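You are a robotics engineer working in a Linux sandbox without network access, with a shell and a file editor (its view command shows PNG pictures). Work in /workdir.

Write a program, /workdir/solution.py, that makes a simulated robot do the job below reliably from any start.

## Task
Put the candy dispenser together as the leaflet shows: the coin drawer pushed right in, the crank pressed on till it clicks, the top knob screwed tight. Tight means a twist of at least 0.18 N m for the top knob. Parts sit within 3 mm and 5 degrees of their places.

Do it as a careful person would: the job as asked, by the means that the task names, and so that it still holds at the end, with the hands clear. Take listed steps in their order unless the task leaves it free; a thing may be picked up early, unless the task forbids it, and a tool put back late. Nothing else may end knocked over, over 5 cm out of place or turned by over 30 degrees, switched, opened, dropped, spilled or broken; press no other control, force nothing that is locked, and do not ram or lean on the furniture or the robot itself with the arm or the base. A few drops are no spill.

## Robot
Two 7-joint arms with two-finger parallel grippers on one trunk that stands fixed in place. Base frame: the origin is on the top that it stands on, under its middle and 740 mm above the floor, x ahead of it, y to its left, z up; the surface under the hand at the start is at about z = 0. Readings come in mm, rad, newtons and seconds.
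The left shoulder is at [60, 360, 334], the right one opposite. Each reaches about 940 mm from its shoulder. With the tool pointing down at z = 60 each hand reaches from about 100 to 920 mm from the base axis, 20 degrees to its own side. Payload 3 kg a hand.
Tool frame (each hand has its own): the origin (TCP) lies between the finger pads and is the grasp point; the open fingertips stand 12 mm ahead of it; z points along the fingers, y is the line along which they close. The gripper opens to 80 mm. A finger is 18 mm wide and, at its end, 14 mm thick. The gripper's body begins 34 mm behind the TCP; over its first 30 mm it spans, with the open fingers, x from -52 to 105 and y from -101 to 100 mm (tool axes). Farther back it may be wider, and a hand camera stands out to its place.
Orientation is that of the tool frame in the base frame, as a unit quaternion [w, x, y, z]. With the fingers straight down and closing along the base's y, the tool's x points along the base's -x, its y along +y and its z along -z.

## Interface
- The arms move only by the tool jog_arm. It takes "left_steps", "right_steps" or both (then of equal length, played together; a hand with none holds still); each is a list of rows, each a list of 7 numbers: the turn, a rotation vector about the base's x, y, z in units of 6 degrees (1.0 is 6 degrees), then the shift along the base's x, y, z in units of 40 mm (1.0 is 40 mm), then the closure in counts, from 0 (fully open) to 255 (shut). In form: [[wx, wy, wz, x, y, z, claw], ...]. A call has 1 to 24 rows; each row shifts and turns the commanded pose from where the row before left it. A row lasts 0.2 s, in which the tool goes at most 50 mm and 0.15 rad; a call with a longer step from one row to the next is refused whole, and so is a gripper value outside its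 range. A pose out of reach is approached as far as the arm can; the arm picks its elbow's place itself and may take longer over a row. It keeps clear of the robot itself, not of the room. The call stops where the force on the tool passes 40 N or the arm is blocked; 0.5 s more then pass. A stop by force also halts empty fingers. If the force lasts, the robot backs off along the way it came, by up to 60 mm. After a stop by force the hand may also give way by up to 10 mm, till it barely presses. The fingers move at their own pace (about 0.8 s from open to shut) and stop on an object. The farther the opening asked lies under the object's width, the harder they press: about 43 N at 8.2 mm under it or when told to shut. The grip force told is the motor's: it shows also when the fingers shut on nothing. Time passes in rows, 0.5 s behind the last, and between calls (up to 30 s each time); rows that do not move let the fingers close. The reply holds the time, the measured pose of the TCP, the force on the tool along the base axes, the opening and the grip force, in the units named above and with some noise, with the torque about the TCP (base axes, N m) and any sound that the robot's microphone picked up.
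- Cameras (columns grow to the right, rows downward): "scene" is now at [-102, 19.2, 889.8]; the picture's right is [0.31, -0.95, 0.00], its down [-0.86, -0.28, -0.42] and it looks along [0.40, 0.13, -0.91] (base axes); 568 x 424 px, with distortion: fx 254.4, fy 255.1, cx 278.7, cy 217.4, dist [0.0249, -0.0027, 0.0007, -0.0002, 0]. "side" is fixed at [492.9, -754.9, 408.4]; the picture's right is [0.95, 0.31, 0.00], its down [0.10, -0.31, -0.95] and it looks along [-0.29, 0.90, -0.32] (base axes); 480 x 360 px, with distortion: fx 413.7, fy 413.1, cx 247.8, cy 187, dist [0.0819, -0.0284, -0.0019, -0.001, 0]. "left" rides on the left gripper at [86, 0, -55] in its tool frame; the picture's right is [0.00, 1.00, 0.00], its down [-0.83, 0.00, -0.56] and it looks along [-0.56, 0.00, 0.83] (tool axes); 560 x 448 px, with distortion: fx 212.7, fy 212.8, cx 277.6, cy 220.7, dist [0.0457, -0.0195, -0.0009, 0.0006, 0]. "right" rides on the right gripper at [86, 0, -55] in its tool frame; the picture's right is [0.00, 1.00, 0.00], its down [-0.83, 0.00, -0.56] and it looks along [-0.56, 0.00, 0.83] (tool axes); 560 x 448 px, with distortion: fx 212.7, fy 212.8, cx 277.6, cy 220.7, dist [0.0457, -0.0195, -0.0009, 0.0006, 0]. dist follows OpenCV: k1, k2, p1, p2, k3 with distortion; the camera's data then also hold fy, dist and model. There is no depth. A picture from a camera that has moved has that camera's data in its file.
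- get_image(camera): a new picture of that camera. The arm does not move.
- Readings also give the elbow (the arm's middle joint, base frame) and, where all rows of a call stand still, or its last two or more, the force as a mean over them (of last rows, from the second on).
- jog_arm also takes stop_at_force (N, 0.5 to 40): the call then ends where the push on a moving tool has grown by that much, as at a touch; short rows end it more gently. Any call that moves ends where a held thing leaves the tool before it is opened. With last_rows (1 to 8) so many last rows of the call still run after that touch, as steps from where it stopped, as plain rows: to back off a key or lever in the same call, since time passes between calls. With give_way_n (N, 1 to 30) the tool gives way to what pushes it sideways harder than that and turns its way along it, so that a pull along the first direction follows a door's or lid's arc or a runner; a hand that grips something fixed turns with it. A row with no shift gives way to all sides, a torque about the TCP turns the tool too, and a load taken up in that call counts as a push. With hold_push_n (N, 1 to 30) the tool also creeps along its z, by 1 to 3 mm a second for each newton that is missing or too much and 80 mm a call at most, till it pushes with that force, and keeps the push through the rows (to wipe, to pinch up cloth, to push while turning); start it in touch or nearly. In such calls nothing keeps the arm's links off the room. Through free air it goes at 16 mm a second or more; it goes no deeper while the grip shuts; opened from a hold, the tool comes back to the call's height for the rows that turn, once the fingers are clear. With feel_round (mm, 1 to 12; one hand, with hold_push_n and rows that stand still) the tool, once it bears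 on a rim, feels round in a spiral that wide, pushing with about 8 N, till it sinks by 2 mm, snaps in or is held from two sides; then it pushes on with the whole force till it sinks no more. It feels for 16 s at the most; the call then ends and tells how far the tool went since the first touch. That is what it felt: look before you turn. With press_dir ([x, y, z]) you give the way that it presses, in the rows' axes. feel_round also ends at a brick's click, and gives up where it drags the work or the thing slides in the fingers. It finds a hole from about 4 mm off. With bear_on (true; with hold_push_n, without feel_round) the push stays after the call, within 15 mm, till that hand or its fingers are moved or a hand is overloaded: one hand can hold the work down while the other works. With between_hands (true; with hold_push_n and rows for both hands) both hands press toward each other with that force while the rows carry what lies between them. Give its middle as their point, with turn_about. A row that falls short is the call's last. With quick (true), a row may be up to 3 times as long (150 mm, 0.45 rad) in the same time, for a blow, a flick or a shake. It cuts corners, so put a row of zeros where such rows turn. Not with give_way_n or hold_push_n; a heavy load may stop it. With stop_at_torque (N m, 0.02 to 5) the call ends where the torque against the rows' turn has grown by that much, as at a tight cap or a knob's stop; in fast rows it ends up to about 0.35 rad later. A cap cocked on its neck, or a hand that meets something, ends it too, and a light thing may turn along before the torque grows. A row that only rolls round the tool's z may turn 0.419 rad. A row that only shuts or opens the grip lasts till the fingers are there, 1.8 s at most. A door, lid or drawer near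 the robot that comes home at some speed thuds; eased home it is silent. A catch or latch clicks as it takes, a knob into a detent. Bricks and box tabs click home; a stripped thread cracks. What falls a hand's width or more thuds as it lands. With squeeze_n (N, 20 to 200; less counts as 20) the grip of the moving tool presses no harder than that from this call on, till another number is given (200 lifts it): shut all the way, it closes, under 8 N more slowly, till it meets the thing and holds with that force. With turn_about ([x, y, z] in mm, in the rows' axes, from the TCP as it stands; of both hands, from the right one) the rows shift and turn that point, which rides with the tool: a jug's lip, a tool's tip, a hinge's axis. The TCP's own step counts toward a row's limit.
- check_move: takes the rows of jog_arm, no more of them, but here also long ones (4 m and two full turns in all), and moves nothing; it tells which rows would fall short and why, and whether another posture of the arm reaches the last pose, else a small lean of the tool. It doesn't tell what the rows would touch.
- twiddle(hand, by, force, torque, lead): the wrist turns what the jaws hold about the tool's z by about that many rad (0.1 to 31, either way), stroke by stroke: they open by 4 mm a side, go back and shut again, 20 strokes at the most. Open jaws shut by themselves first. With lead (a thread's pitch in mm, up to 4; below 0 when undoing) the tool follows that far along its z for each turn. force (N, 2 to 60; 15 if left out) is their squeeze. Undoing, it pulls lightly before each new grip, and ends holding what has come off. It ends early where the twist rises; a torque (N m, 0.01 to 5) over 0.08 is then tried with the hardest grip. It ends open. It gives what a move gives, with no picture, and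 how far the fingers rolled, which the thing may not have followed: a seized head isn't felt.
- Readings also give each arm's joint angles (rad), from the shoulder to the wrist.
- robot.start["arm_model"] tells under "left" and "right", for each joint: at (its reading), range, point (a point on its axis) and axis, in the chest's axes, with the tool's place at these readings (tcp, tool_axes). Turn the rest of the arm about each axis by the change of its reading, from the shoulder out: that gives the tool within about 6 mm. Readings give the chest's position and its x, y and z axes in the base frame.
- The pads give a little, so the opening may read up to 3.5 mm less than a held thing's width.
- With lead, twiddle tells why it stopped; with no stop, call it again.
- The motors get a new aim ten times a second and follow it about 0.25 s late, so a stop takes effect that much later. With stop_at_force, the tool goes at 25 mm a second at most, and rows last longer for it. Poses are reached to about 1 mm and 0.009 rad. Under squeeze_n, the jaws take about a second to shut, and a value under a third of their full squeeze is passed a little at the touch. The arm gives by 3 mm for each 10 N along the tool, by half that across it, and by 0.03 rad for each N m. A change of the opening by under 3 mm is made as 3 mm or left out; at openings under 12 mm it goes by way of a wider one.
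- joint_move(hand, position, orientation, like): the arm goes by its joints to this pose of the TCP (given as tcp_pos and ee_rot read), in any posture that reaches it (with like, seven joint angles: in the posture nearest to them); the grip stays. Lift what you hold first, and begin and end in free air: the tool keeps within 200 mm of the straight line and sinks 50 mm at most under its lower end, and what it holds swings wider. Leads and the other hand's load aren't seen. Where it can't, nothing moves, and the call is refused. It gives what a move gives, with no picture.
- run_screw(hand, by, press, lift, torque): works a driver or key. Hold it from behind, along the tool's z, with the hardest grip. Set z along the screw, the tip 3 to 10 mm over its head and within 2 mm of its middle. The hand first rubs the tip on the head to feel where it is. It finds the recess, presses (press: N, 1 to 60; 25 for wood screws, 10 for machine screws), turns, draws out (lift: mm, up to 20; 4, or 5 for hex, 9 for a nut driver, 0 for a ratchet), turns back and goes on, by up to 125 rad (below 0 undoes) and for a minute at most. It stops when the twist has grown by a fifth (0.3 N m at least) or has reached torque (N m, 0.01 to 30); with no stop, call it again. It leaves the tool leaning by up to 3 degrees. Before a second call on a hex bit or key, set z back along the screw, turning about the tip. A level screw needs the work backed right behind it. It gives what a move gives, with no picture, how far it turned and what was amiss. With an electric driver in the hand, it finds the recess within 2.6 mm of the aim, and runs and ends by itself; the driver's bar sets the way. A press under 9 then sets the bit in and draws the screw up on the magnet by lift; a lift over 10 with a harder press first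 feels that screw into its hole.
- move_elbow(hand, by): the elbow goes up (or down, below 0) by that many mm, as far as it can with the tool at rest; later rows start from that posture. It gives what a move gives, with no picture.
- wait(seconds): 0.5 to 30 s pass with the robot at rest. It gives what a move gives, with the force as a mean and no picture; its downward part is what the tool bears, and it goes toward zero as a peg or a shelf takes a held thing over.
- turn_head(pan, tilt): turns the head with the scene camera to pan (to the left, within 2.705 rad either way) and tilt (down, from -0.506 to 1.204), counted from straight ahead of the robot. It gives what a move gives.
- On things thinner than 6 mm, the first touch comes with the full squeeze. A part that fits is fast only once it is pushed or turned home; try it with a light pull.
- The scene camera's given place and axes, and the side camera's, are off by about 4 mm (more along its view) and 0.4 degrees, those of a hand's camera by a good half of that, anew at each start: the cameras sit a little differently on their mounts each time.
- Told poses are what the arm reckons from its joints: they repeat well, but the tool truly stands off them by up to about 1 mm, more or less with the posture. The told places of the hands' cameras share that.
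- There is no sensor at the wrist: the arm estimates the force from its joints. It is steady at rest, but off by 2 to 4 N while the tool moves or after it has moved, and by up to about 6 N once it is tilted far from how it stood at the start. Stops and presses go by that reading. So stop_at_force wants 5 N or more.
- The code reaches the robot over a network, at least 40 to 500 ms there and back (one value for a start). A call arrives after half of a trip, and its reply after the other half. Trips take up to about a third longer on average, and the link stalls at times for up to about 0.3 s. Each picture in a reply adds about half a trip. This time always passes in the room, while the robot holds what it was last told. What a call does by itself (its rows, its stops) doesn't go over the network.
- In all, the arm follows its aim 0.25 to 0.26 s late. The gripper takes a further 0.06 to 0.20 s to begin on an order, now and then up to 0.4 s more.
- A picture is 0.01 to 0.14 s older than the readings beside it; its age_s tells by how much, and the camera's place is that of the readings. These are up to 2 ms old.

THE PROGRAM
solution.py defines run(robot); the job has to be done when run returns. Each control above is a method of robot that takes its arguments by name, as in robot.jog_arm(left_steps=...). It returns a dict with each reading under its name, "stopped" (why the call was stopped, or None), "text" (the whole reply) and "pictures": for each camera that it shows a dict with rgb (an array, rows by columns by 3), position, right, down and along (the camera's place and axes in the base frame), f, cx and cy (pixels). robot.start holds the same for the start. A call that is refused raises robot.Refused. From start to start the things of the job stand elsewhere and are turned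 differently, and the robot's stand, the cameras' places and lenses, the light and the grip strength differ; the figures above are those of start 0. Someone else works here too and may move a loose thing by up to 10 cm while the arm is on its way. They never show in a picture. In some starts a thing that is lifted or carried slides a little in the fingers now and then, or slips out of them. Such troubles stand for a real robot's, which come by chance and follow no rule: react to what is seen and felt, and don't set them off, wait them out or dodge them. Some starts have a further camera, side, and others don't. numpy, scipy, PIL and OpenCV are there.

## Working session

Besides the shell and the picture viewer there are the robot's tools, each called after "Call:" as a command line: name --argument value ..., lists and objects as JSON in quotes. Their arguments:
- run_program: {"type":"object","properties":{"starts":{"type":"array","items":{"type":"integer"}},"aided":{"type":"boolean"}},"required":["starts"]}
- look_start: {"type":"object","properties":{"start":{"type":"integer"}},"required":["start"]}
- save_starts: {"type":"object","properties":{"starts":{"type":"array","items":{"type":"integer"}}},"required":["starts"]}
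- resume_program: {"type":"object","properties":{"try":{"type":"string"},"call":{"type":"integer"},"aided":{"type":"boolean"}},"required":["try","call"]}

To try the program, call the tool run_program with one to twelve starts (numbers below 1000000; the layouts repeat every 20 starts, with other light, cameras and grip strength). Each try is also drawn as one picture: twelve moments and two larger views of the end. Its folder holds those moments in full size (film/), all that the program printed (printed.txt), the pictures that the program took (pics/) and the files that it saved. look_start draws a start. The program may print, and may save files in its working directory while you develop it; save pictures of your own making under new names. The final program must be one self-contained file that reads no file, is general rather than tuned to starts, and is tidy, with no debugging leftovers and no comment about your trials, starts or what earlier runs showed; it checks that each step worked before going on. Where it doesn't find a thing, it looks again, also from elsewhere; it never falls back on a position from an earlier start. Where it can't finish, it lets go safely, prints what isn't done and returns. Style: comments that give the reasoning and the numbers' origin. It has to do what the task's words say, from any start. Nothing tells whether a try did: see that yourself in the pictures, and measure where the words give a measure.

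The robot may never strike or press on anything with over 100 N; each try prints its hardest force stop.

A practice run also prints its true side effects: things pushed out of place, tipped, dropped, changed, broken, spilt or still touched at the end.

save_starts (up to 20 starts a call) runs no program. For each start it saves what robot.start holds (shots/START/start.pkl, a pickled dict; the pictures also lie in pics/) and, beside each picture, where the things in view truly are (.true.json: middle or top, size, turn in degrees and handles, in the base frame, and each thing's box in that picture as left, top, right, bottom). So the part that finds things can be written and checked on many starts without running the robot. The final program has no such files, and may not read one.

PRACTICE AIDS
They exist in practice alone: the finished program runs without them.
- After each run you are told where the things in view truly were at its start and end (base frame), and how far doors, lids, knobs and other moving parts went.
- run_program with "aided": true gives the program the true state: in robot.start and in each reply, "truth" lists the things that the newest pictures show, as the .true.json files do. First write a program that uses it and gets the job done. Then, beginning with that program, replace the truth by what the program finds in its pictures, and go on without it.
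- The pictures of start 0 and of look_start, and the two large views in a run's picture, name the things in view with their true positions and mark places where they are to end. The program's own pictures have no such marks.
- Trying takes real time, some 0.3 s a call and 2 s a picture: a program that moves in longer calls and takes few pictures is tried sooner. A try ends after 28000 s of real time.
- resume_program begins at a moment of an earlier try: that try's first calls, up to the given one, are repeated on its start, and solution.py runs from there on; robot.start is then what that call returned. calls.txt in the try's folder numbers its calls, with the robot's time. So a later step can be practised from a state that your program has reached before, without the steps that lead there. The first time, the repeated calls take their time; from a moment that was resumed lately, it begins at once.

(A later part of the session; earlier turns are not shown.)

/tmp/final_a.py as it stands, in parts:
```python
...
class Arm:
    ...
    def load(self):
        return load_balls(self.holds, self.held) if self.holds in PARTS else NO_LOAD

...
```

Call:
run_program --starts '[168,169,170,171,172,173,174,175,176,177]'

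```text
start 168: the program ran to its end; ended at 1096 s after 552 calls; force stops 0; side effects: none; picture: runs/057_start168/film.png
truly, at the start (base frame, mm): candy dispenser base middle [288.0, 150.0, 134.0], turned -90.0 degrees; dispensing wheel middle [159.0, 229.0, 11.0], turned -12.0 degrees; guard plate middle [404.0, -152.0, 9.0], turned -30.0 degrees; globe gasket middle [198.0, -17.0, 5.0], turned -136.0 degrees; dispenser globe middle [511.0, 252.0, 53.0], turned -9.0 degrees; top ring middle [255.0, -204.0, 6.0], turned -141.0 degrees; dispenser dome middle [380.0, 444.0, 14.0], turned 0.0 degrees; coin drawer middle [216.0, 386.0, 11.0], turned 10.0 degrees; dispenser crank middle [125.0, -216.0, 9.0], turned 80.0 degrees; top knob middle [343.0, 30.0, 13.0], turned -163.0 degrees; leaflet middle [583.0, -102.0, 133.0], turned -89.0 degrees
truly, at the end (base frame, mm): candy dispenser base middle [334.0, 150.0, 134.0], turned 0.0 degrees; dispensing wheel middle [335.0, 153.0, 111.0], turned 119.0 degrees; guard plate middle [334.0, 153.0, 131.0], turned 2.0 degrees; globe gasket middle [335.0, 152.0, 127.0], turned -109.0 degrees; dispenser globe middle [336.0, 153.0, 178.0], turned 125.0 degrees; top ring middle [335.0, 153.0, 229.0], turned -125.0 degrees; dispenser dome middle [334.0, 153.0, 245.0], turned 24.0 degrees; coin drawer middle [335.0, 110.0, 20.0], turned 0.0 degrees; dispenser crank middle [335.0, 80.0, 72.0], turned 0.0 degrees; top knob middle [334.0, 153.0, 271.0], turned 133.0 degrees
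The candy dispenser is put together.

start 169: the program ran to its end; ended at 1201 s after 564 calls; force stops 0; side effects: none; picture: runs/057_start169/film.png
truly, at the start (base frame, mm): candy dispenser base middle [179.0, 26.0, 134.0], turned 102.0 degrees; dispensing wheel middle [136.0, 183.0, 11.0], turned -8.0 degrees; guard plate middle [263.0, -469.0, 9.0], turned 168.0 degrees; globe gasket middle [344.0, 43.0, 5.0], turned -99.0 degrees; dispenser globe middle [467.0, 202.0, 53.0], turned -51.0 degrees; top ring middle [357.0, -88.0, 6.0], turned -159.0 degrees; dispenser dome middle [324.0, 434.0, 14.0], turned 140.0 degrees; coin drawer middle [283.0, 266.0, 11.0], turned 116.0 degrees; dispenser crank middle [309.0, -274.0, 9.0], turned 46.0 degrees; top knob middle [207.0, -279.0, 13.0], turned -147.0 degrees; leaflet middle [538.0, -167.0, 133.0], turned -93.0 degrees
truly, at the end (base frame, mm): candy dispenser base middle [210.0, -124.0, 134.0], turned 179.0 degrees; dispensing wheel middle [209.0, -127.0, 111.0], turned 60.0 degrees; guard plate middle [210.0, -127.0, 131.0], turned -62.0 degrees; globe gasket middle [209.0, -127.0, 127.0], turned -157.0 degrees; dispenser globe middle [209.0, -126.0, 178.0], turned -114.0 degrees; top ring middle [210.0, -127.0, 229.0], turned -154.0 degrees; dispenser dome middle [210.0, -126.0, 245.0], turned 53.0 degrees; coin drawer middle [210.0, -84.0, 20.0], turned 180.0 degrees; dispenser crank middle [210.0, -55.0, 72.0], turned 179.0 degrees; top knob middle [210.0, -127.0, 271.0], turned -15.0 degrees
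The candy dispenser is put together.

start 170: the program ran to its end; ended at 917 s after 390 calls; force stops 0; side effects: none; picture: runs/057_start170/film.png
truly, at the start (base frame, mm): candy dispenser base middle [149.0, 74.0, 134.0], turned -111.0 degrees; dispensing wheel middle [259.0, 298.0, 11.0], turned 59.0 degrees; guard plate middle [266.0, -353.0, 9.0], turned -35.0 degrees; globe gasket middle [282.0, -157.0, 5.0], turned -88.0 degrees; dispenser globe middle [411.0, 213.0, 53.0], turned 107.0 degrees; top ring middle [412.0, 0.0, 6.0], turned -153.0 degrees; dispenser dome middle [445.0, 492.0, 14.0], turned 127.0 degrees; coin drawer middle [269.0, 438.0, 11.0], turned 143.0 degrees; dispenser crank middle [141.0, -215.0, 9.0], turned -68.0 degrees; top knob middle [224.0, -241.0, 13.0], turned -37.0 degrees; leaflet middle [594.0, -220.0, 133.0], turned -90.0 degrees
truly, at the end (base frame, mm): candy dispenser base middle [213.0, 74.0, 134.0], turned 44.0 degrees; dispensing wheel middle [211.0, 76.0, 111.0], turned -76.0 degrees; guard plate middle [211.0, 77.0, 131.0], turned 45.0 degrees; globe gasket middle [211.0, 75.0, 127.0], turned -117.0 degrees; dispenser globe middle [211.0, 74.0, 178.0], turned 136.0 degrees; top ring middle [211.0, 75.0, 229.0], turned -138.0 degrees; dispenser dome middle [211.0, 76.0, 245.0], turned 81.0 degrees; coin drawer middle [241.0, 46.0, 20.0], turned 44.0 degrees; dispenser crank middle [261.0, 24.0, 72.0], turned 44.0 degrees; top knob middle [211.0, 76.0, 271.0], turned 15.0 degrees
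The candy dispenser is put together.

start 171: the program ran to its end; ended at 1658 s after 769 calls; force stops 0; side effects: none; picture: runs/057_start171/film.png
truly, at the start (base frame, mm): candy dispenser base middle [209.0, 221.0, 134.0], turned -2.0 degrees; dispensing wheel middle [133.0, 40.0, 11.0], turned 44.0 degrees; guard plate middle [92.0, -107.0, 9.0], turned 153.0 degrees; globe gasket middle [339.0, -120.0, 5.0], turned 157.0 degrees; dispenser globe middle [486.0, 277.0, 53.0], turned 105.0 degrees; top ring middle [462.0, 20.0, 6.0], turned -45.0 degrees; dispenser dome middle [341.0, 429.0, 14.0], turned 171.0 degrees; coin drawer middle [286.0, 19.0, 11.0], turned -38.0 degrees; dispenser crank middle [342.0, -347.0, 9.0], turned 101.0 degrees; top knob middle [276.0, -269.0, 13.0], turned 50.0 degrees; leaflet middle [563.0, -279.0, 133.0], turned -95.0 degrees
truly, at the end (base frame, mm): candy dispenser base middle [263.0, 274.0, 134.0], turned 13.0 degrees; dispensing wheel middle [262.0, 276.0, 111.0], turned 12.0 degrees; guard plate middle [262.0, 276.0, 131.0], turned 129.0 degrees; globe gasket middle [262.0, 276.0, 127.0], turned 66.0 degrees; dispenser globe middle [261.0, 275.0, 178.0], turned 90.0 degrees; top ring middle [262.0, 276.0, 229.0], turned -65.0 degrees; dispenser dome middle [262.0, 276.0, 245.0], turned 170.0 degrees; coin drawer middle [272.0, 234.0, 20.0], turned 13.0 degrees; dispenser crank middle [278.0, 206.0, 72.0], turned 13.0 degrees; top knob middle [262.0, 276.0, 271.0], turned 113.0 degrees
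The candy dispenser is put together.

start 172: the program ran to its end; ended at 1091 s after 463 calls; force stops 0; side effects: none; picture: runs/057_start172/film.png
truly, at the start (base frame, mm): candy dispenser base middle [288.0, 50.0, 134.0], turned -90.0 degrees; dispensing wheel middle [133.0, 186.0, 11.0], turned 46.0 degrees; guard plate middle [290.0, -96.0, 9.0], turned 48.0 degrees; globe gasket middle [150.0, -173.0, 5.0], turned -126.0 degrees; dispenser globe middle [466.0, 196.0, 53.0], turned -114.0 degrees; top ring middle [155.0, -3.0, 6.0], turned 98.0 degrees; dispenser dome middle [427.0, 397.0, 14.0], turned 98.0 degrees; coin drawer middle [305.0, 403.0, 11.0], turned 17.0 degrees; dispenser crank middle [299.0, -396.0, 9.0], turned -135.0 degrees; top knob middle [306.0, -211.0, 13.0], turned -26.0 degrees; leaflet middle [554.0, -250.0, 133.0], turned -79.0 degrees
truly, at the end (base frame, mm): candy dispenser base middle [284.0, 175.0, 134.0], turned 14.0 degrees; dispensing wheel middle [283.0, 178.0, 111.0], turned 14.0 degrees; guard plate middle [283.0, 177.0, 131.0], turned 15.0 degrees; globe gasket middle [283.0, 177.0, 127.0], turned -138.0 degrees; dispenser globe middle [284.0, 178.0, 178.0], turned -115.0 degrees; top ring middle [283.0, 178.0, 229.0], turned 129.0 degrees; dispenser dome middle [283.0, 178.0, 245.0], turned 171.0 degrees; coin drawer middle [294.0, 136.0, 20.0], turned 14.0 degrees; dispenser crank middle [301.0, 107.0, 72.0], turned 14.0 degrees; top knob middle [283.0, 177.0, 271.0], turned -1.0 degrees
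The candy dispenser is put together.

start 173: the program ran to its end; ended at 945 s after 440 calls; force stops 0; side effects: none; picture: runs/057_start173/film.png
truly, at the start (base frame, mm): candy dispenser base middle [193.0, -54.0, 134.0], turned -58.0 degrees; dispensing wheel middle [122.0, 108.0, 11.0], turned 165.0 degrees; guard plate middle [359.0, -116.0, 9.0], turned 60.0 degrees; globe gasket middle [218.0, -291.0, 5.0], turned -86.0 degrees; dispenser globe middle [412.0, 59.0, 53.0], turned 60.0 degrees; top ring middle [408.0, -506.0, 6.0], turned -74.0 degrees; dispenser dome middle [412.0, 323.0, 14.0], turned -1.0 degrees; coin drawer middle [278.0, 323.0, 11.0], turned -155.0 degrees; dispenser crank middle [368.0, -278.0, 9.0], turned 77.0 degrees; top knob middle [310.0, -264.0, 13.0], turned 56.0 degrees; leaflet middle [588.0, -308.0, 133.0], turned -90.0 degrees
truly, at the end (base frame, mm): candy dispenser base middle [210.0, -26.0, 134.0], turned 44.0 degrees; dispensing wheel middle [208.0, -24.0, 111.0], turned 165.0 degrees; guard plate middle [208.0, -24.0, 131.0], turned 44.0 degrees; globe gasket middle [208.0, -25.0, 127.0], turned -116.0 degrees; dispenser globe middle [207.0, -25.0, 178.0], turned 45.0 degrees; top ring middle [208.0, -24.0, 229.0], turned 16.0 degrees; dispenser dome middle [209.0, -24.0, 245.0], turned -63.0 degrees; coin drawer middle [237.0, -55.0, 20.0], turned 44.0 degrees; dispenser crank middle [259.0, -76.0, 72.0], turned 44.0 degrees; top knob middle [208.0, -24.0, 271.0], turned 30.0 degrees
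The candy dispenser is put together.

start 174: the program ran to its end; ended at 1667 s after 813 calls; force stops 1, the hardest at 40 N; side effects: none; picture: runs/057_start174/film.png
truly, at the start (base frame, mm): candy dispenser base middle [229.0, 157.0, 134.0], turned -20.0 degrees; dispensing wheel middle [271.0, 312.0, 11.0], turned 69.0 degrees; guard plate middle [261.0, -148.0, 9.0], turned 17.0 degrees; globe gasket middle [179.0, -26.0, 5.0], turned -79.0 degrees; dispenser globe middle [422.0, 315.0, 53.0], turned -94.0 degrees; top ring middle [385.0, 136.0, 6.0], turned -136.0 degrees; dispenser dome middle [401.0, 463.0, 14.0], turned 109.0 degrees; coin drawer middle [209.0, 439.0, 11.0], turned -159.0 degrees; dispenser crank middle [59.0, -138.0, 9.0], turned 152.0 degrees; top knob middle [377.0, -87.0, 13.0], turned 147.0 degrees; leaflet middle [525.0, -211.0, 133.0], turned -92.0 degrees
truly, at the end (base frame, mm): candy dispenser base middle [205.0, 127.0, 134.0], turned 89.0 degrees; dispensing wheel middle [203.0, 127.0, 111.0], turned 90.0 degrees; guard plate middle [273.0, -123.0, 9.0], turned 145.0 degrees; globe gasket middle [179.0, -26.0, 5.0], turned -79.0 degrees; dispenser globe middle [422.0, 315.0, 53.0], turned -94.0 degrees; top ring middle [591.0, 448.0, 6.0], turned -73.0 degrees; dispenser dome middle [401.0, 463.0, 14.0], turned 109.0 degrees; coin drawer middle [246.0, 125.0, 20.0], turned 89.0 degrees; dispenser crank middle [275.0, 126.0, 72.0], turned 89.0 degrees; top knob middle [377.0, -87.0, 13.0], turned 147.0 degrees; leaflet middle [525.0, -211.0, 133.0], turned -92.0 degrees
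Not done: putting on the guard plate, putting on the globe gasket, putting on the globe, putting on the top ring, putting on the dome, putting on the top knob, tightening the knob. It failed because the jaws did not shut on it.

start 175: the program ran to its end; ended at 1533 s after 775 calls; force stops 0; side effects: none; picture: runs/057_start175/film.png
truly, at the start (base frame, mm): candy dispenser base middle [251.0, -164.0, 134.0], turned -87.0 degrees; dispensing wheel middle [238.0, 249.0, 11.0], turned 149.0 degrees; guard plate middle [224.0, -313.0, 9.0], turned -80.0 degrees; globe gasket middle [123.0, 92.0, 5.0], turned 102.0 degrees; dispenser globe middle [496.0, 307.0, 53.0], turned -43.0 degrees; top ring middle [312.0, -1.0, 6.0], turned -92.0 degrees; dispenser dome middle [381.0, 539.0, 14.0], turned -86.0 degrees; coin drawer middle [240.0, 537.0, 11.0], turned -49.0 degrees; dispenser crank middle [356.0, -312.0, 9.0], turned -31.0 degrees; top knob middle [374.0, -165.0, 13.0], turned 127.0 degrees; leaflet middle [569.0, -67.0, 133.0], turned -93.0 degrees
truly, at the end (base frame, mm): candy dispenser base middle [211.0, -126.0, 134.0], turned -180.0 degrees; dispensing wheel middle [211.0, -128.0, 111.0], turned 179.0 degrees; guard plate middle [211.0, -128.0, 131.0], turned -61.0 degrees; globe gasket middle [211.0, -128.0, 127.0], turned 131.0 degrees; dispenser globe middle [211.0, -128.0, 178.0], turned -114.0 degrees; top ring middle [211.0, -129.0, 229.0], turned -122.0 degrees; dispenser dome middle [211.0, -128.0, 245.0], turned -172.0 degrees; coin drawer middle [210.0, -86.0, 20.0], turned -180.0 degrees; dispenser crank middle [210.0, -56.0, 72.0], turned 0.0 degrees; top knob middle [211.0, -128.0, 271.0],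 turned 75.0 degrees
The candy dispenser is put together.

start 176: the program ran to its end; ended at 1396 s after 563 calls; force stops 0; side effects: none; picture: runs/057_start176/film.png
truly, at the start (base frame, mm): candy dispenser base middle [409.0, 64.0, 134.0], turned -22.0 degrees; dispensing wheel middle [164.0, -57.0, 11.0], turned 81.0 degrees; guard plate middle [331.0, -354.0, 9.0], turned 158.0 degrees; globe gasket middle [238.0, 99.0, 5.0], turned -83.0 degrees; dispenser globe middle [373.0, 261.0, 53.0], turned -82.0 degrees; top ring middle [330.0, -136.0, 6.0], turned 21.0 degrees; dispenser dome middle [421.0, 407.0, 14.0], turned -62.0 degrees; coin drawer middle [222.0, 404.0, 11.0], turned 144.0 degrees; dispenser crank middle [108.0, -170.0, 9.0], turned -55.0 degrees; top knob middle [251.0, -43.0, 13.0], turned -52.0 degrees; leaflet middle [573.0, -250.0, 133.0], turned -89.0 degrees
truly, at the end (base frame, mm): candy dispenser base middle [409.0, 68.0, 134.0], turned 105.0 degrees; dispensing wheel middle [407.0, 67.0, 111.0], turned 104.0 degrees; guard plate middle [407.0, 66.0, 131.0], turned 106.0 degrees; globe gasket middle [407.0, 66.0, 127.0], turned -72.0 degrees; dispenser globe middle [408.0, 65.0, 178.0], turned -97.0 degrees; top ring middle [407.0, 66.0, 229.0], turned 36.0 degrees; dispenser dome middle [407.0, 66.0, 245.0], turned -108.0 degrees; coin drawer middle [448.0, 79.0, 20.0], turned 105.0 degrees; dispenser crank middle [477.0, 86.0, 72.0], turned -75.0 degrees; top knob middle [407.0, 67.0, 271.0], turned -53.0 degrees
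The candy dispenser is put together.

start 177: the program ran to its end; ended at 2770 s after 1206 calls; force stops 0; side effects: gum knob on the floor; picture: runs/057_start177/film.png
truly, at the start (base frame, mm): candy dispenser base middle [420.0, 91.0, 134.0], turned 75.0 degrees; dispensing wheel middle [251.0, -76.0, 11.0], turned 102.0 degrees; guard plate middle [307.0, -322.0, 9.0], turned -69.0 degrees; globe gasket middle [263.0, 66.0, 5.0], turned 70.0 degrees; dispenser globe middle [454.0, 267.0, 53.0], turned -115.0 degrees; top ring middle [395.0, -123.0, 6.0], turned 96.0 degrees; dispenser dome middle [320.0, 428.0, 14.0], turned 17.0 degrees; coin drawer middle [283.0, 249.0, 11.0], turned 78.0 degrees; dispenser crank middle [156.0, -272.0, 9.0], turned 41.0 degrees; top knob middle [266.0, -191.0, 13.0], turned 100.0 degrees; leaflet middle [588.0, -212.0, 133.0], turned -90.0 degrees
truly, at the end (base frame, mm): candy dispenser base middle [531.0, 99.0, 134.0], turned 121.0 degrees; dispensing wheel middle [251.0, -76.0, 11.0], turned 102.0 degrees; guard plate middle [590.0, 480.0, 9.0], turned -120.0 degrees; globe gasket middle [263.0, 66.0, 5.0], turned 70.0 degrees; dispenser globe middle [454.0, 267.0, 53.0], turned -115.0 degrees; top ring middle [471.0, 541.0, 6.0], turned 113.0 degrees; dispenser dome middle [320.0, 428.0, 14.0], turned 17.0 degrees; coin drawer middle [565.0, 120.0, 20.0], turned 121.0 degrees; dispenser crank middle [478.0, -134.0, 9.0], turned 91.0 degrees; top knob middle [495.0, 555.0, -727.0], turned -95.0 degrees; leaflet middle [588.0, -212.0, 133.0], turned -91.0 degrees
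Not done: putting on the crank, putting on the dispensing wheel, putting on the guard plate, putting on the globe gasket, putting on the globe, putting on the top ring, putting on the dome, putting on the top knob, tightening the knob. It failed because no arm can get there.
```

View /workdir/runs/057_start174/film.png

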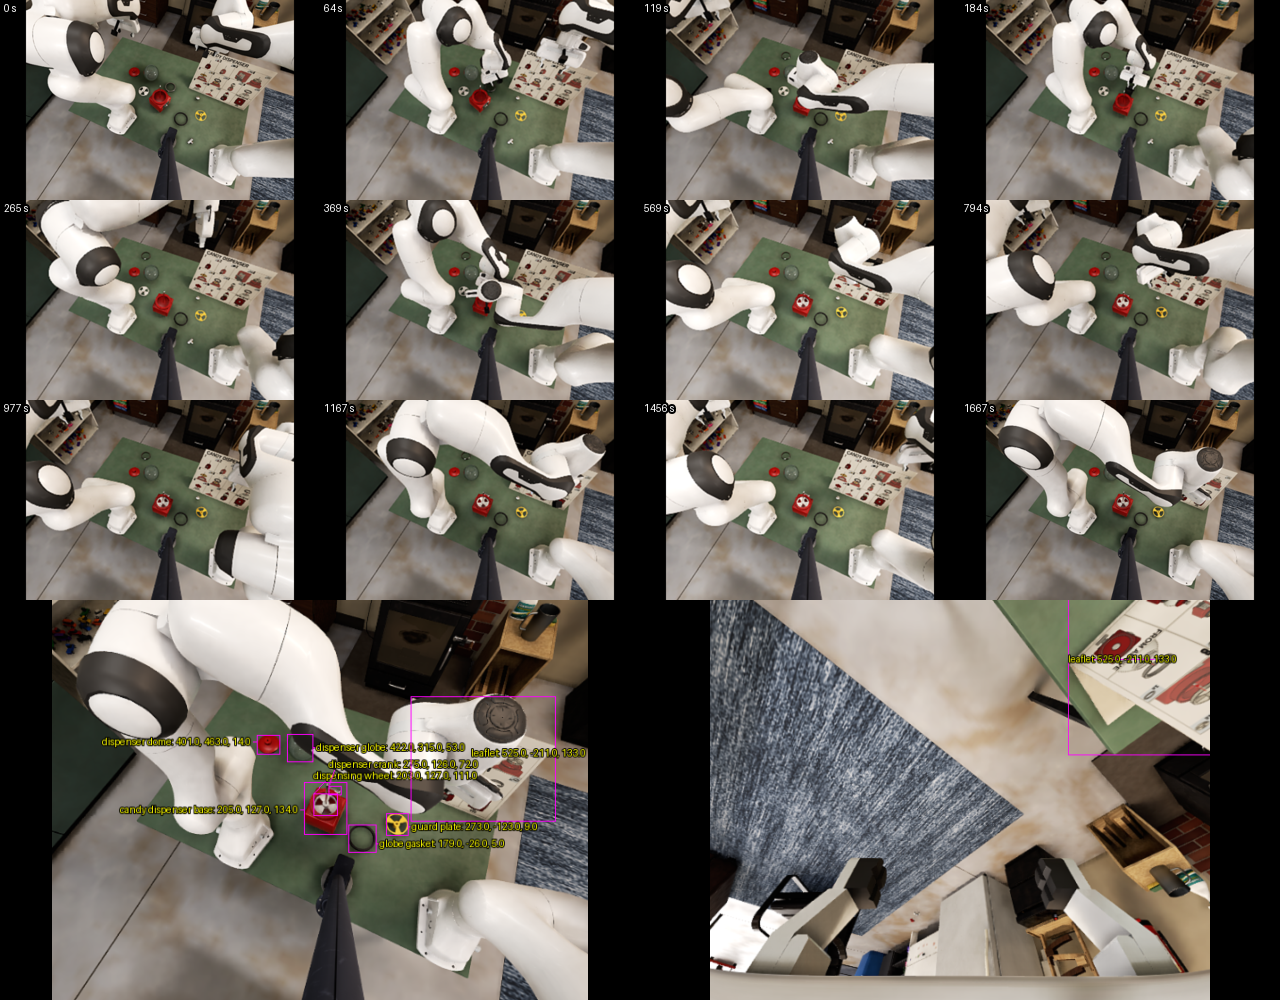

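```bash
cd /workdir && cmp solution.py /tmp/final_a.py; ls runs/057_start174 runs/057_start177; ls runs/057_start174/pics | wc -l; head -5 runs/057_start174/calls.txt; cat runs/057_start174/printed.txt; ls runs/057_start174/pics | head; df -h /workdir | tail -1
```

```text
runs/057_start174:
calls.txt
film
film.png
pics
printed.txt
solution.py

runs/057_start177:
calls.txt
film
film.png
pics
printed.txt
solution.py
234
1 1.2 s jog_arm
2 2.4 s jog_arm
3 5.5 s joint_move
4 5.7 s check_move
5 7.3 s jog_arm
Not done: putting on the guard plate, putting on the globe gasket, putting on the globe, putting on the top ring, putting on the dome, putting on the top knob, tightening the knob. It failed because the jaws did not shut on it.
000_left.json
000_left.png
000_right.json
000_right.png
000_scene.json
000_scene.png
000_side.json
000_side.png
007_right.json
007_right.png
/dev/vda        252G  8.0G   74G  10% /
```

```bash
cd /workdir && cat > /tmp/pics.py <<'EOF'
import sys,glob,json,os,numpy as np
run=sys.argv[1]
calls={int(l.split()[0]):l.split() for l in open(f'/workdir/runs/{run}/calls.txt')}
for f in sorted(glob.glob(f'/workdir/runs/{run}/pics/*.json'),key=lambda f:int(os.path.basename(f).split('_')[0])):
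    n=int(os.path.basename(f).split('_')[0])
    if n<int(sys.argv[2]) or n>int(sys.argv[3]): continue
    d=json.load(open(f)); print(os.path.basename(f)[:-5],calls.get(n,[0,0])[1],np.round(d['position']).astype(int).tolist(),end=' | ')
EOF
python3 /tmp/pics.py 057_start174 200 900; cat runs/057_start174/pics/007_right.json
```

```text
201_left 429.5 [304, 125, 178] | 212_left 456.5 [304, 125, 178] | 238_right 502.9 [209, 281, 425] | 240_right 505.1 [209, 281, 165] | 260_left 544.6 [510, 150, 452] | 262_left 545.8 [511, 150, 191] | 272_left 562.0 [274, 146, 414] | 275_left 569.4 [222, 56, 414] | 281_left 577.6 [187, 136, 299] | 283_left 580.6 [187, 135, 298] | 286_left 606.7 [187, 134, 364] | 293_left 619.7 [252, -130, 448] | 295_left 624.6 [252, -129, 184] | 308_right 649.4 [259, -147, 445] | 313_right 658.1 [188, -144, 275] | 320_right 669.4 [282, -239, 275] | 328_right 680.1 [377, -144, 275] | 334_right 710.1 [282, -49, 274] | 343_left 725.6 [214, -125, 423] | 356_right 747.3 [280, -145, 444] | 361_right 754.8 [184, -144, 275] | 367_right 761.5 [279, -239, 275] | 373_right 772.0 [375, -144, 275] | 380_right 780.7 [280, -49, 275] | 388_left 793.8 [265, -79, 423] | 404_right 840.8 [282, -145, 444] | 408_right 846.4 [381, -470, 445] | 412_left 856.2 [378, 469, 445] | 418_right 864.9 [381, 150, 445] | 423_right 874.9 [380, -150, 445] | 429_right 883.7 [184, -145, 274] | 435_right 892.5 [280, -239, 275] | 441_right 901.0 [375, -145, 275] | 448_right 932.5 [279, -49, 275] | 456_left 945.6 [215, -124, 423] | 473_right 975.9 [282, -144, 445] | 478_right 985.1 [184, -144, 275] | 486_right 1001.5 [279, -239, 275] | 493_right 1013.8 [374, -144, 275] | 499_right 1046.5 [280, -49, 274] | 508_left 1062.1 [264, -60, 400] | 524_right 1089.2 [282, -145, 444] | 529_right 1092.7 [185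, -144, 275] | 536_right 1105.0 [279, -238, 275] | 544_left 1117.5 [373, -144, 275] | 553_right 1135.1 [280, -50, 275] | 562_left 1167.2 [262, -59, 399] | 576_right 1194.0 [281, -145, 445] | 580_right 1199.8 [381, -471, 445] | 584_left 1207.7 [379, 470, 444] | 588_left 1213.2 [379, 149, 445] | 594_right 1221.5 [380, -150, 445] | 599_right 1229.4 [185, -148, 275] | 606_right 1257.2 [279, -242, 276] | 613_right 1268.5 [375, -147, 275] | 621_left 1283.6 [278, -52, 275] | 627_left 1292.6 [203, -184, 400] | 640_right 1312.6 [281, -145, 445] | 645_right 1342.8 [178, -123, 275] | 652_right 1353.4 [274, -218, 276] | 659_right 1370.1 [368, -123, 275] | 666_right 1375.9 [274, -28, 275] | 671_right 1385.5 [287, -87, 438] | 686_right 1408.1 [274, -122, 445] | 691_right 1414.3 [179, -123, 275] | 698_right 1425.5 [273, -218, 275] | 704_right 1455.6 [368, -123, 275] | 713_left 1471.6 [228, -70, 422] | 728_right 1498.8 [274, -122, 445] | 732_right 1504.6 [381, -469, 445] | 736_left 1510.9 [379, 470, 445] | 740_left 1516.5 [379, 150, 445] | 745_right 1522.9 [380, -150, 445] | 750_right 1553.1 [175, -123, 275] | 756_right 1563.1 [270, -218, 274] | 762_right 1574.0 [366, -123, 275] | 768_right 1584.2 [270, -28, 275] | 777_left 1597.9 [258, -39, 401] | 789_right 1616.4 [274, -123, 445] | 794_right 1649.8 [179, -123, 275] | 800_right 1659.8 [274, -218, 275] | 806_right 0 [368, -124, 275] | 812_right 0 [273, -27, 275] | 821_left 0 [235, -46, 400] | 831_left 0 [273, -124, 445] | 839_right 0 [179, -124, 275] | 845_right 0 [273, -218, 274] | 851_right 0 [369, -123, 274] | 857_right 0 [273, -27, 275] | 866_left 0 [181, -90, 379] | {"position": [380.9, -470.2, 444.6], "right": [0.0007, 1.0, -0.0018], "down": [1.0, -0.0007, 0.0004], "along": [0.0004, -0.0018, -1.0], "f": 212.7, "cx": 277.6, "cy": 220.7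, "fy": 212.8, "dist": [0.0457, -0.0195, -0.0009, 0.0006, 0], "model": "radial", "age_s": 0.042}
```

```bash
cd /workdir && cat > /tmp/mont.py <<'EOF'
import sys,cv2,json,glob,numpy as np
run=sys.argv[1]; P=np.array([float(x) for x in sys.argv[2].split(',')]); half=float(sys.argv[3]); out=[]
for n in sys.argv[4:]:
    f=glob.glob(f'/workdir/runs/{run}/pics/{int(n):03d}_*.png')[0]; d=json.load(open(f[:-4]+'.json')); im=cv2.imread(f)
    q=P-np.array(d['position']); z=q@d['along']; u=d['cx']+d['f']*(q@d['right'])/z; v=d['cy']+d['f']*(q@d['down'])/z
    r=max(12,int(half*d['f']/z)); c=cv2.getRectSubPix(im,(2*r,2*r),(float(u),float(v))); c=cv2.resize(c,(300,300),interpolation=cv2.INTER_CUBIC)
    cv2.putText(c,n,(5,18),0,0.6,(255,255,255),2); out.append(c)
while len(out)%4: out.append(out[0]*0)
cv2.imwrite('/tmp/m.png',np.vstack([np.hstack(out[i:i+4]) for i in range(0,len(out),4)]))
EOF
python3 /tmp/mont.py 057_start174 279,-144,5 70 293 295 308 313 320 328 334 343; sed -n 293,356p runs/057_start174/calls.txt | awk '{printf "%s:%s:%s ",$1,$2,$4}'
```

```text
293:619.7:jog_arm 294:621.5:jog_arm 295:624.6:jog_arm 296:626.0:jog_arm 297:627.5:jog_arm 298:631.3:jog_arm 299:634.1:joint_move 300:636.6:joint_move 301:640.8:joint_move 302:641.0:check_move 303:642.0:jog_arm 304:642.2:get_image 305:646.2:joint_move 306:646.4:check_move 307:647.5:jog_arm 308:649.4:jog_arm 309:649.7:get_image 310:652.1:jog_arm 311:656.9:joint_move 312:657.1:check_move 313:658.1:jog_arm 314:660.0:jog_arm 315:660.3:get_image 316:662.7:jog_arm 317:666.3:joint_move 318:666.5:check_move 319:667.4:jog_arm 320:669.4:jog_arm 321:669.6:get_image 322:672.0:jog_arm 323:674.0:joint_move 324:674.3:check_move 325:675.2:jog_arm 326:677.2:jog_arm 327:677.4:get_image 328:680.1:jog_arm 329:701.7:joint_move 330:703.4:joint_move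 331:706.1:joint_move 332:708.6:joint_move 333:708.8:check_move 334:710.1:jog_arm 335:710.3:get_image 336:712.9:jog_arm 337:715.4:jog_arm 338:718.5:jog_arm 339:719.9:jog_arm 340:721.2:jog_arm 341:722.5:jog_arm 342:724.1:jog_arm 343:725.6:jog_arm 344:729.4:jog_arm 345:731.6:joint_move 346:733.4:joint_move 347:737.6:joint_move 348:737.8:check_move 349:738.7:jog_arm 350:738.9:get_image 351:742.0:joint_move 352:742.2:check_move 353:743.9:jog_arm 354:744.1:get_image 355:747.1:joint_move 356:747.3:check_move 
```

View /tmp/m.png

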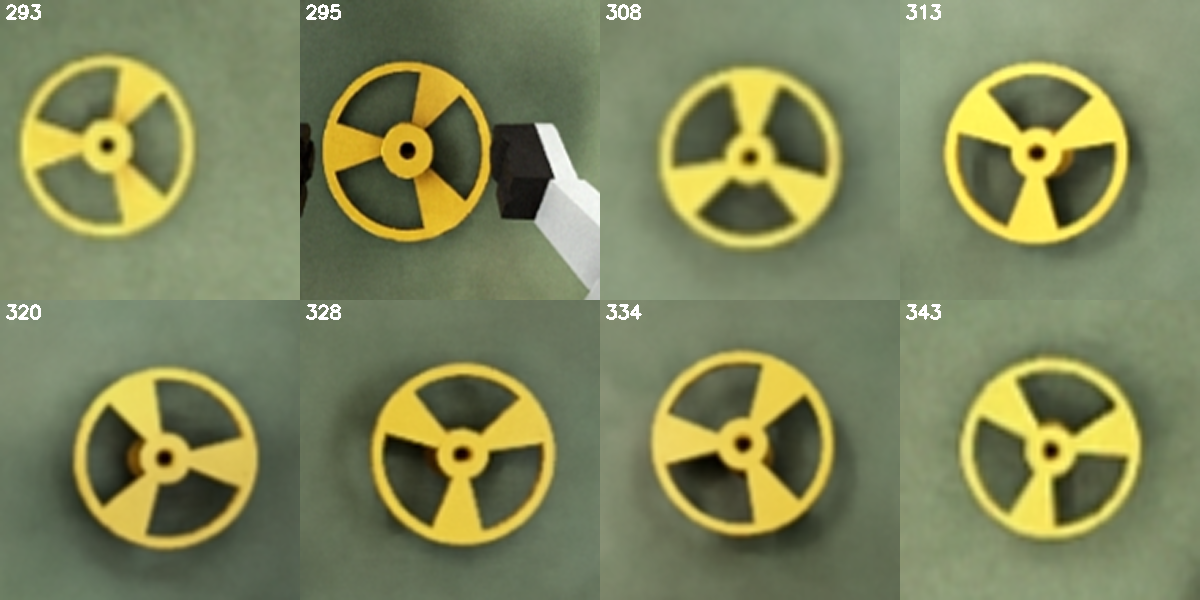

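View /workdir/runs/057_start177/film.png

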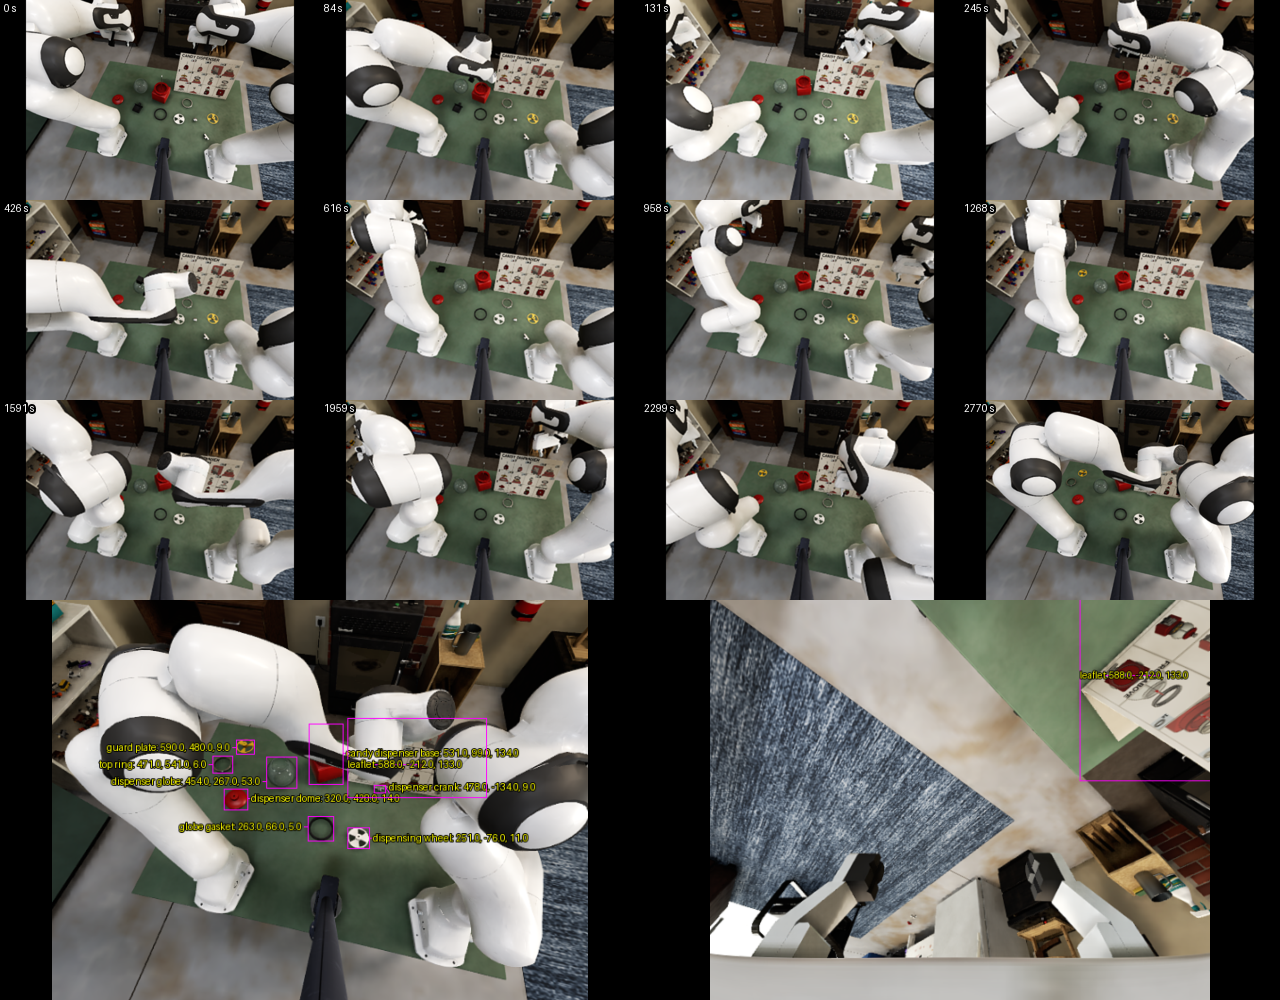

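```bash
cd /workdir; python3 /tmp/pics.py 057_start177 0 700
```

```text
000_left 0 [470, 394, 402] | 000_scene 0 [-97, 13, 892] | 000_side 0 [546, -815, 429] | 000_right 0 [483, -122, 441] | 007_right 8.1 [380, -471, 445] | 011_left 12.4 [379, 471, 445] | 016_left 17.8 [379, 152, 445] | 022_right 43.8 [379, -151, 444] | 027_right 70.9 [600, 44, 444] | 035_left 83.9 [342, 136, 387] | 061_left 153.9 [510, 102, 445] | 066_left 162.3 [662, 146, 445] | 072_right 175.8 [539, -95, 444] | 077_left 184.0 [438, 161, 387] | 098_left 241.4 [485, 101, 445] | 103_left 252.3 [669, 144, 445] | 110_right 263.8 [410, 142, 386] | 129_left 319.5 [535, 101, 445] | 134_left 328.2 [698, 195, 446] | 139_left 337.1 [227, 170, 443] | 142_left 343.7 [238, 241, 167] | 153_left 361.2 [233, 213, 445] | 162_right 406.1 [172, 231, 274] | 172_left 421.7 [266, 138, 276] | 178_left 436.5 [362, 233, 275] | 186_left 451.6 [266, 327, 275] | 193_left 462.0 [219, 159, 443] | 215_left 522.2 [530, 489, 445] | 221_left 532.5 [432, 485, 275] | 227_left 543.6 [528, 391, 275] | 233_left 552.3 [623, 485, 275] | 240_left 565.2 [528, 580, 276] | 246_left 573.7 [534, 610, 440] | 261_left 627.9 [530, 489, 445] | 267_left 639.4 [524, 502, 275] | 273_left 651.6 [618, 406, 275] | 279_left 663.0 [712, 501, 276] | 287_left 676.6 [619, 596, 275] | 293_left 685.3 [625, 514, 439] | 314_left 751.1 [589, 518, 445] | 319_left 758.7 [493, 516, 275] | 325_left 768.2 [587, 420, 275] | 331_left 776.6 [684, 516, 275] | 338_left 786.5 [587, 611, 274] | 345_left 796.3 [589, 537, 440] | 347_left 800.8 [589, 537, 181] | 355_left 811.1 [603, 140, 446] | 358_left 816.2 [646, 165, 159] | 362_left 820.6 [645, 165, 117] | 375_left 841.4 [624, 154, 126] | 381_left 850.1 [624, 154, 127] | 388_left 864.2 [622, 153, 126] | 393_left 872.5 [621, 154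, 126] | 400_left 882.3 [621, 154, 126] | 408_left 909.9 [621, 155, 126] | 413_left 916.5 [599, 140, 446] | 416_left 922.3 [641, 165, 159] | 421_left 936.5 [641, 165, 126] | 430_left 947.7 [594, 140, 126] | 436_left 954.5 [630, 158, 430] | 439_left 959.5 [629, 158, 125] | 446_left 971.2 [594, 136, 126] | 453_left 980.1 [224, -167, 436] | 455_left 985.3 [224, -168, 179] | 467_left 1004.5 [649, 543, 445] | 471_right 1011.8 [664, 6, 444] | 475_right 1017.9 [413, -84, 445] | 479_right 1026.0 [163, -271, 445] | 484_right 1031.3 [380, -471, 445] | 489_left 1043.4 [380, 471, 445] | 493_left 1049.8 [380, 151, 445] | 498_right 1074.7 [380, -150, 445] | 502_right 1082.3 [147, -538, 445] | 506_right 1086.5 [230, -190, 445] | 512_left 1097.0 [230, 192, 445] | 517_left 1109.4 [560, 301, 445] | 521_right 1119.4 [560, -300, 444] | 525_left 1123.8 [200, 601, 445] | 529_right 1132.4 [200, -601, 445] | 534_right 1139.7 [253, -274, 274] | 540_right 1159.5 [160, -178, 276] | 549_left 1179.7 [343, -149, 358] | 552_left 1183.8 [333, -194, 87] | 571_right 1232.3 [154, -267, 445] | 576_right 1247.2 [380, -471, 445] | 581_left 1252.7 [380, 470, 445] | 585_right 1268.8 [69, -274, 445] | 589_left 1284.2 [379, 150, 445] | 594_left 1293.4 [380, -149, 445] | 600_right 1312.0 [230, -191, 444] | 605_left 1317.0 [229, 191, 445] | 610_right 1321.4 [279, -537, 444] | 614_left 1325.8 [560, 301, 445] | 618_right 1333.3 [560, -301, 445] | 622_right 1343.5 [593, -534, 444] | 626_left 1349.1 [200, 601, 445] | 630_right 1361.0 [200, -601, 445] | 635_left 1376.5 [537, 634, 445] | 640_right 1382.4 [250, -273, 275] | 646_right 1408.4 [156, -179, 275] | 651_right 1426.4 [154, -267, 445] | 655_right 1431.4 [380, -471, 444] | 659_left 1448.0 [380, 471, 445] | 663_left 1451.4 [380, 151, 445] | 668_right 1463.0 [380, -151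, 444] | 673_right 1481.1 [230, -190, 445] | 678_left 1489.1 [230, 192, 444] | 682_right 1496.6 [161, -538, 445] | 687_left 1505.8 [560, 301, 445] | 691_right 1513.1 [560, -301, 445] | 695_right 1516.5 [587, -534, 445] | 700_left 1545.4 [537, 634, 445] | 
```

```bash
cd /workdir && python3 /tmp/pics.py 057_start177 700 1400; python3 /tmp/mont.py 057_start177 478,-134,9 70 475 498 521 618; cp /tmp/m.png /tmp/m1.png; python3 -c "
import cv2,numpy as np
a=cv2.imread('/tmp/m1.png'); b=cv2.imread('/workdir/runs/057_start177/pics/498_right.png'); c=cv2.imread('/workdir/runs/057_start177/pics/475_right.png')
cv2.imwrite('/tmp/m.png',np.vstack([a,np.pad(np.hstack([b,c]),((0,0),(0,80),(0,0)))]))"; sed -n 455,468p runs/057_start177/calls.txt | awk '{printf "%s:%s:%s ",$1,$2,$4}'
```

```text
700_left 1545.4 [537, 634, 445] | 705_left 1551.4 [200, 601, 445] | 709_right 1559.2 [200, -600, 444] | 714_right 1569.9 [254, -274, 274] | 722_left 1591.3 [159, -178, 275] | 729_left 1602.2 [298, -159, 358] | 735_right 1615.0 [158, -274, 445] | 741_right 1624.9 [254, -277, 275] | 747_right 1636.8 [158, -181, 275] | 754_left 1675.8 [308, -146, 348] | 757_left 1680.9 [272, -176, 84] | 773_right 1702.7 [478, -18, 445] | 779_right 1725.8 [337, -112, 275] | 785_right 1740.6 [432, -207, 274] | 793_left 1765.7 [526, -110, 275] | 802_right 1786.4 [432, -16, 275] | 808_right 1792.5 [158, -274, 445] | 812_right 1808.5 [379, -471, 445] | 816_left 1815.0 [380, 472, 445] | 822_left 1832.1 [380, 151, 445] | 827_right 1842.2 [380, -150, 445] | 831_right 1855.1 [147, -538, 445] | 835_right 1859.9 [68, -447, 445] | 839_right 1871.3 [231, -191, 445] | 846_left 1880.5 [230, 191, 445] | 851_left 1892.5 [560, 301, 446] | 855_right 1903.9 [560, -301, 445] | 859_left 1916.3 [199, 601, 445] | 863_right 1922.3 [200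, -602, 445] | 868_right 1937.3 [69, -542, 275] | 874_right 1957.4 [164, -448, 276] | 879_right 1964.5 [160, -276, 445] | 883_right 1981.2 [69, -274, 444] | 889_right 1989.7 [380, -471, 445] | 894_left 1998.6 [380, 471, 446] | 898_left 2004.9 [380, 151, 445] | 904_right 2029.1 [379, -152, 445] | 908_right 2037.3 [350, -538, 445] | 912_right 2048.7 [495, -412, 444] | 916_right 2052.9 [230, -191, 445] | 921_left 2064.4 [230, 191, 445] | 925_left 2071.0 [560, 302, 445] | 929_right 2082.8 [559, -302, 445] | 934_left 2096.1 [199, 602, 445] | 938_right 2109.1 [199, -600, 444] | 943_right 2119.5 [403, -416, 275] | 949_right 2136.3 [498, -510, 275] | 957_left 2161.4 [497, -318, 275] | 964_right 2181.4 [160, -275, 444] | 968_right 2185.6 [69, -274, 445] | 972_right 2204.6 [380, -471, 445] | 976_left 2213.1 [379, 471, 445] | 981_left 2220.0 [380, 151, 445] | 986_right 2227.9 [380, -151, 445] | 990_right 2247.5 [75, -531, 445] | 994_right 2250.0 [432, -538, 445] | 998_right 2258.5 [230, -191, 444] | 1003_left 2264.6 [230, 192, 445] | 1007_left 2269.0 [560, 301, 445] | 1011_right 2274.8 [560, -301, 445] | 1017_left 2288.9 [663, 0, 445] | 1023_left 2306.1 [199, 601, 445] | 1027_right 2321.7 [200, -601, 445] | 1033_left 2336.7 [568, -2, 275] | 1040_left 2365.6 [758, -3, 275] | 1046_left 2383.2 [662, 92, 275] | 1053_left 2404.5 [159, -273, 445] | 1059_right 2411.5 [380, -471, 445] | 1063_left 2430.8 [380, 471, 445] | 1067_left 2436.0 [380, 151, 445] | 1072_right 2446.9 [380, -151, 444] | 1076_right 2452.5 [81, -538, 444] | 1081_right 2463.1 [230, -191, 445] | 1086_left 2472.3 [230, 191, 445] | 1090_left 2476.4 [690, 403, 445] | 1094_right 2503.0 [276, -538, 445] | 1098_left 2508.2 [210, 631, 445] | 1102_left 2515.3 [579, 634, 445] | 1107_left 2527.1 [560, 302, 446] | 1111_right 2537.8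 [560, -300, 445] | 1115_left 2557.4 [200, 601, 445] | 1119_right 2564.9 [200, -601, 445] | 1127_left 2585.7 [337, -119, 275] | 1136_right 2606.2 [431, -216, 275] | 1144_left 2620.4 [527, -119, 275] | 1151_left 2633.1 [432, -25, 275] | 1156_left 2643.6 [449, -46, 394] | 1158_left 2649.6 [447, -47, 137] | 1178_left 2716.3 [427, -100, 403] | 1180_left 2722.6 [428, -100, 144] | 1186_left 2733.4 [363, -155, 445] | 1192_right 2746.9 [462, -138, 445] | 1199_left 2760.5 [384, -134, 275] | 1207_right 0 [479, -231, 275] | 1215_left 0 [573, -134, 275] | 1224_right 0 [479, -41, 274] | 1233_left 0 [484, -132, 445] | 1241_right 0 [383, -136, 275] | 1250_left 0 [478, -229, 276] | 1258_right 0 [573, -135, 275] | 1267_left 0 [479, -39, 275] | 455:985.3:joint_move 456:985.5:check_move 457:986.5:jog_arm 458:986.7:get_image 459:991.3:joint_move 460:991.6:check_move 461:992.5:jog_arm 462:992.7:get_image 463:997.0:joint_move 464:1000.9:joint_move 465:1001.2:check_move 466:1003.5:joint_move 467:1004.5:jog_arm 468:1004.7:get_image 
```

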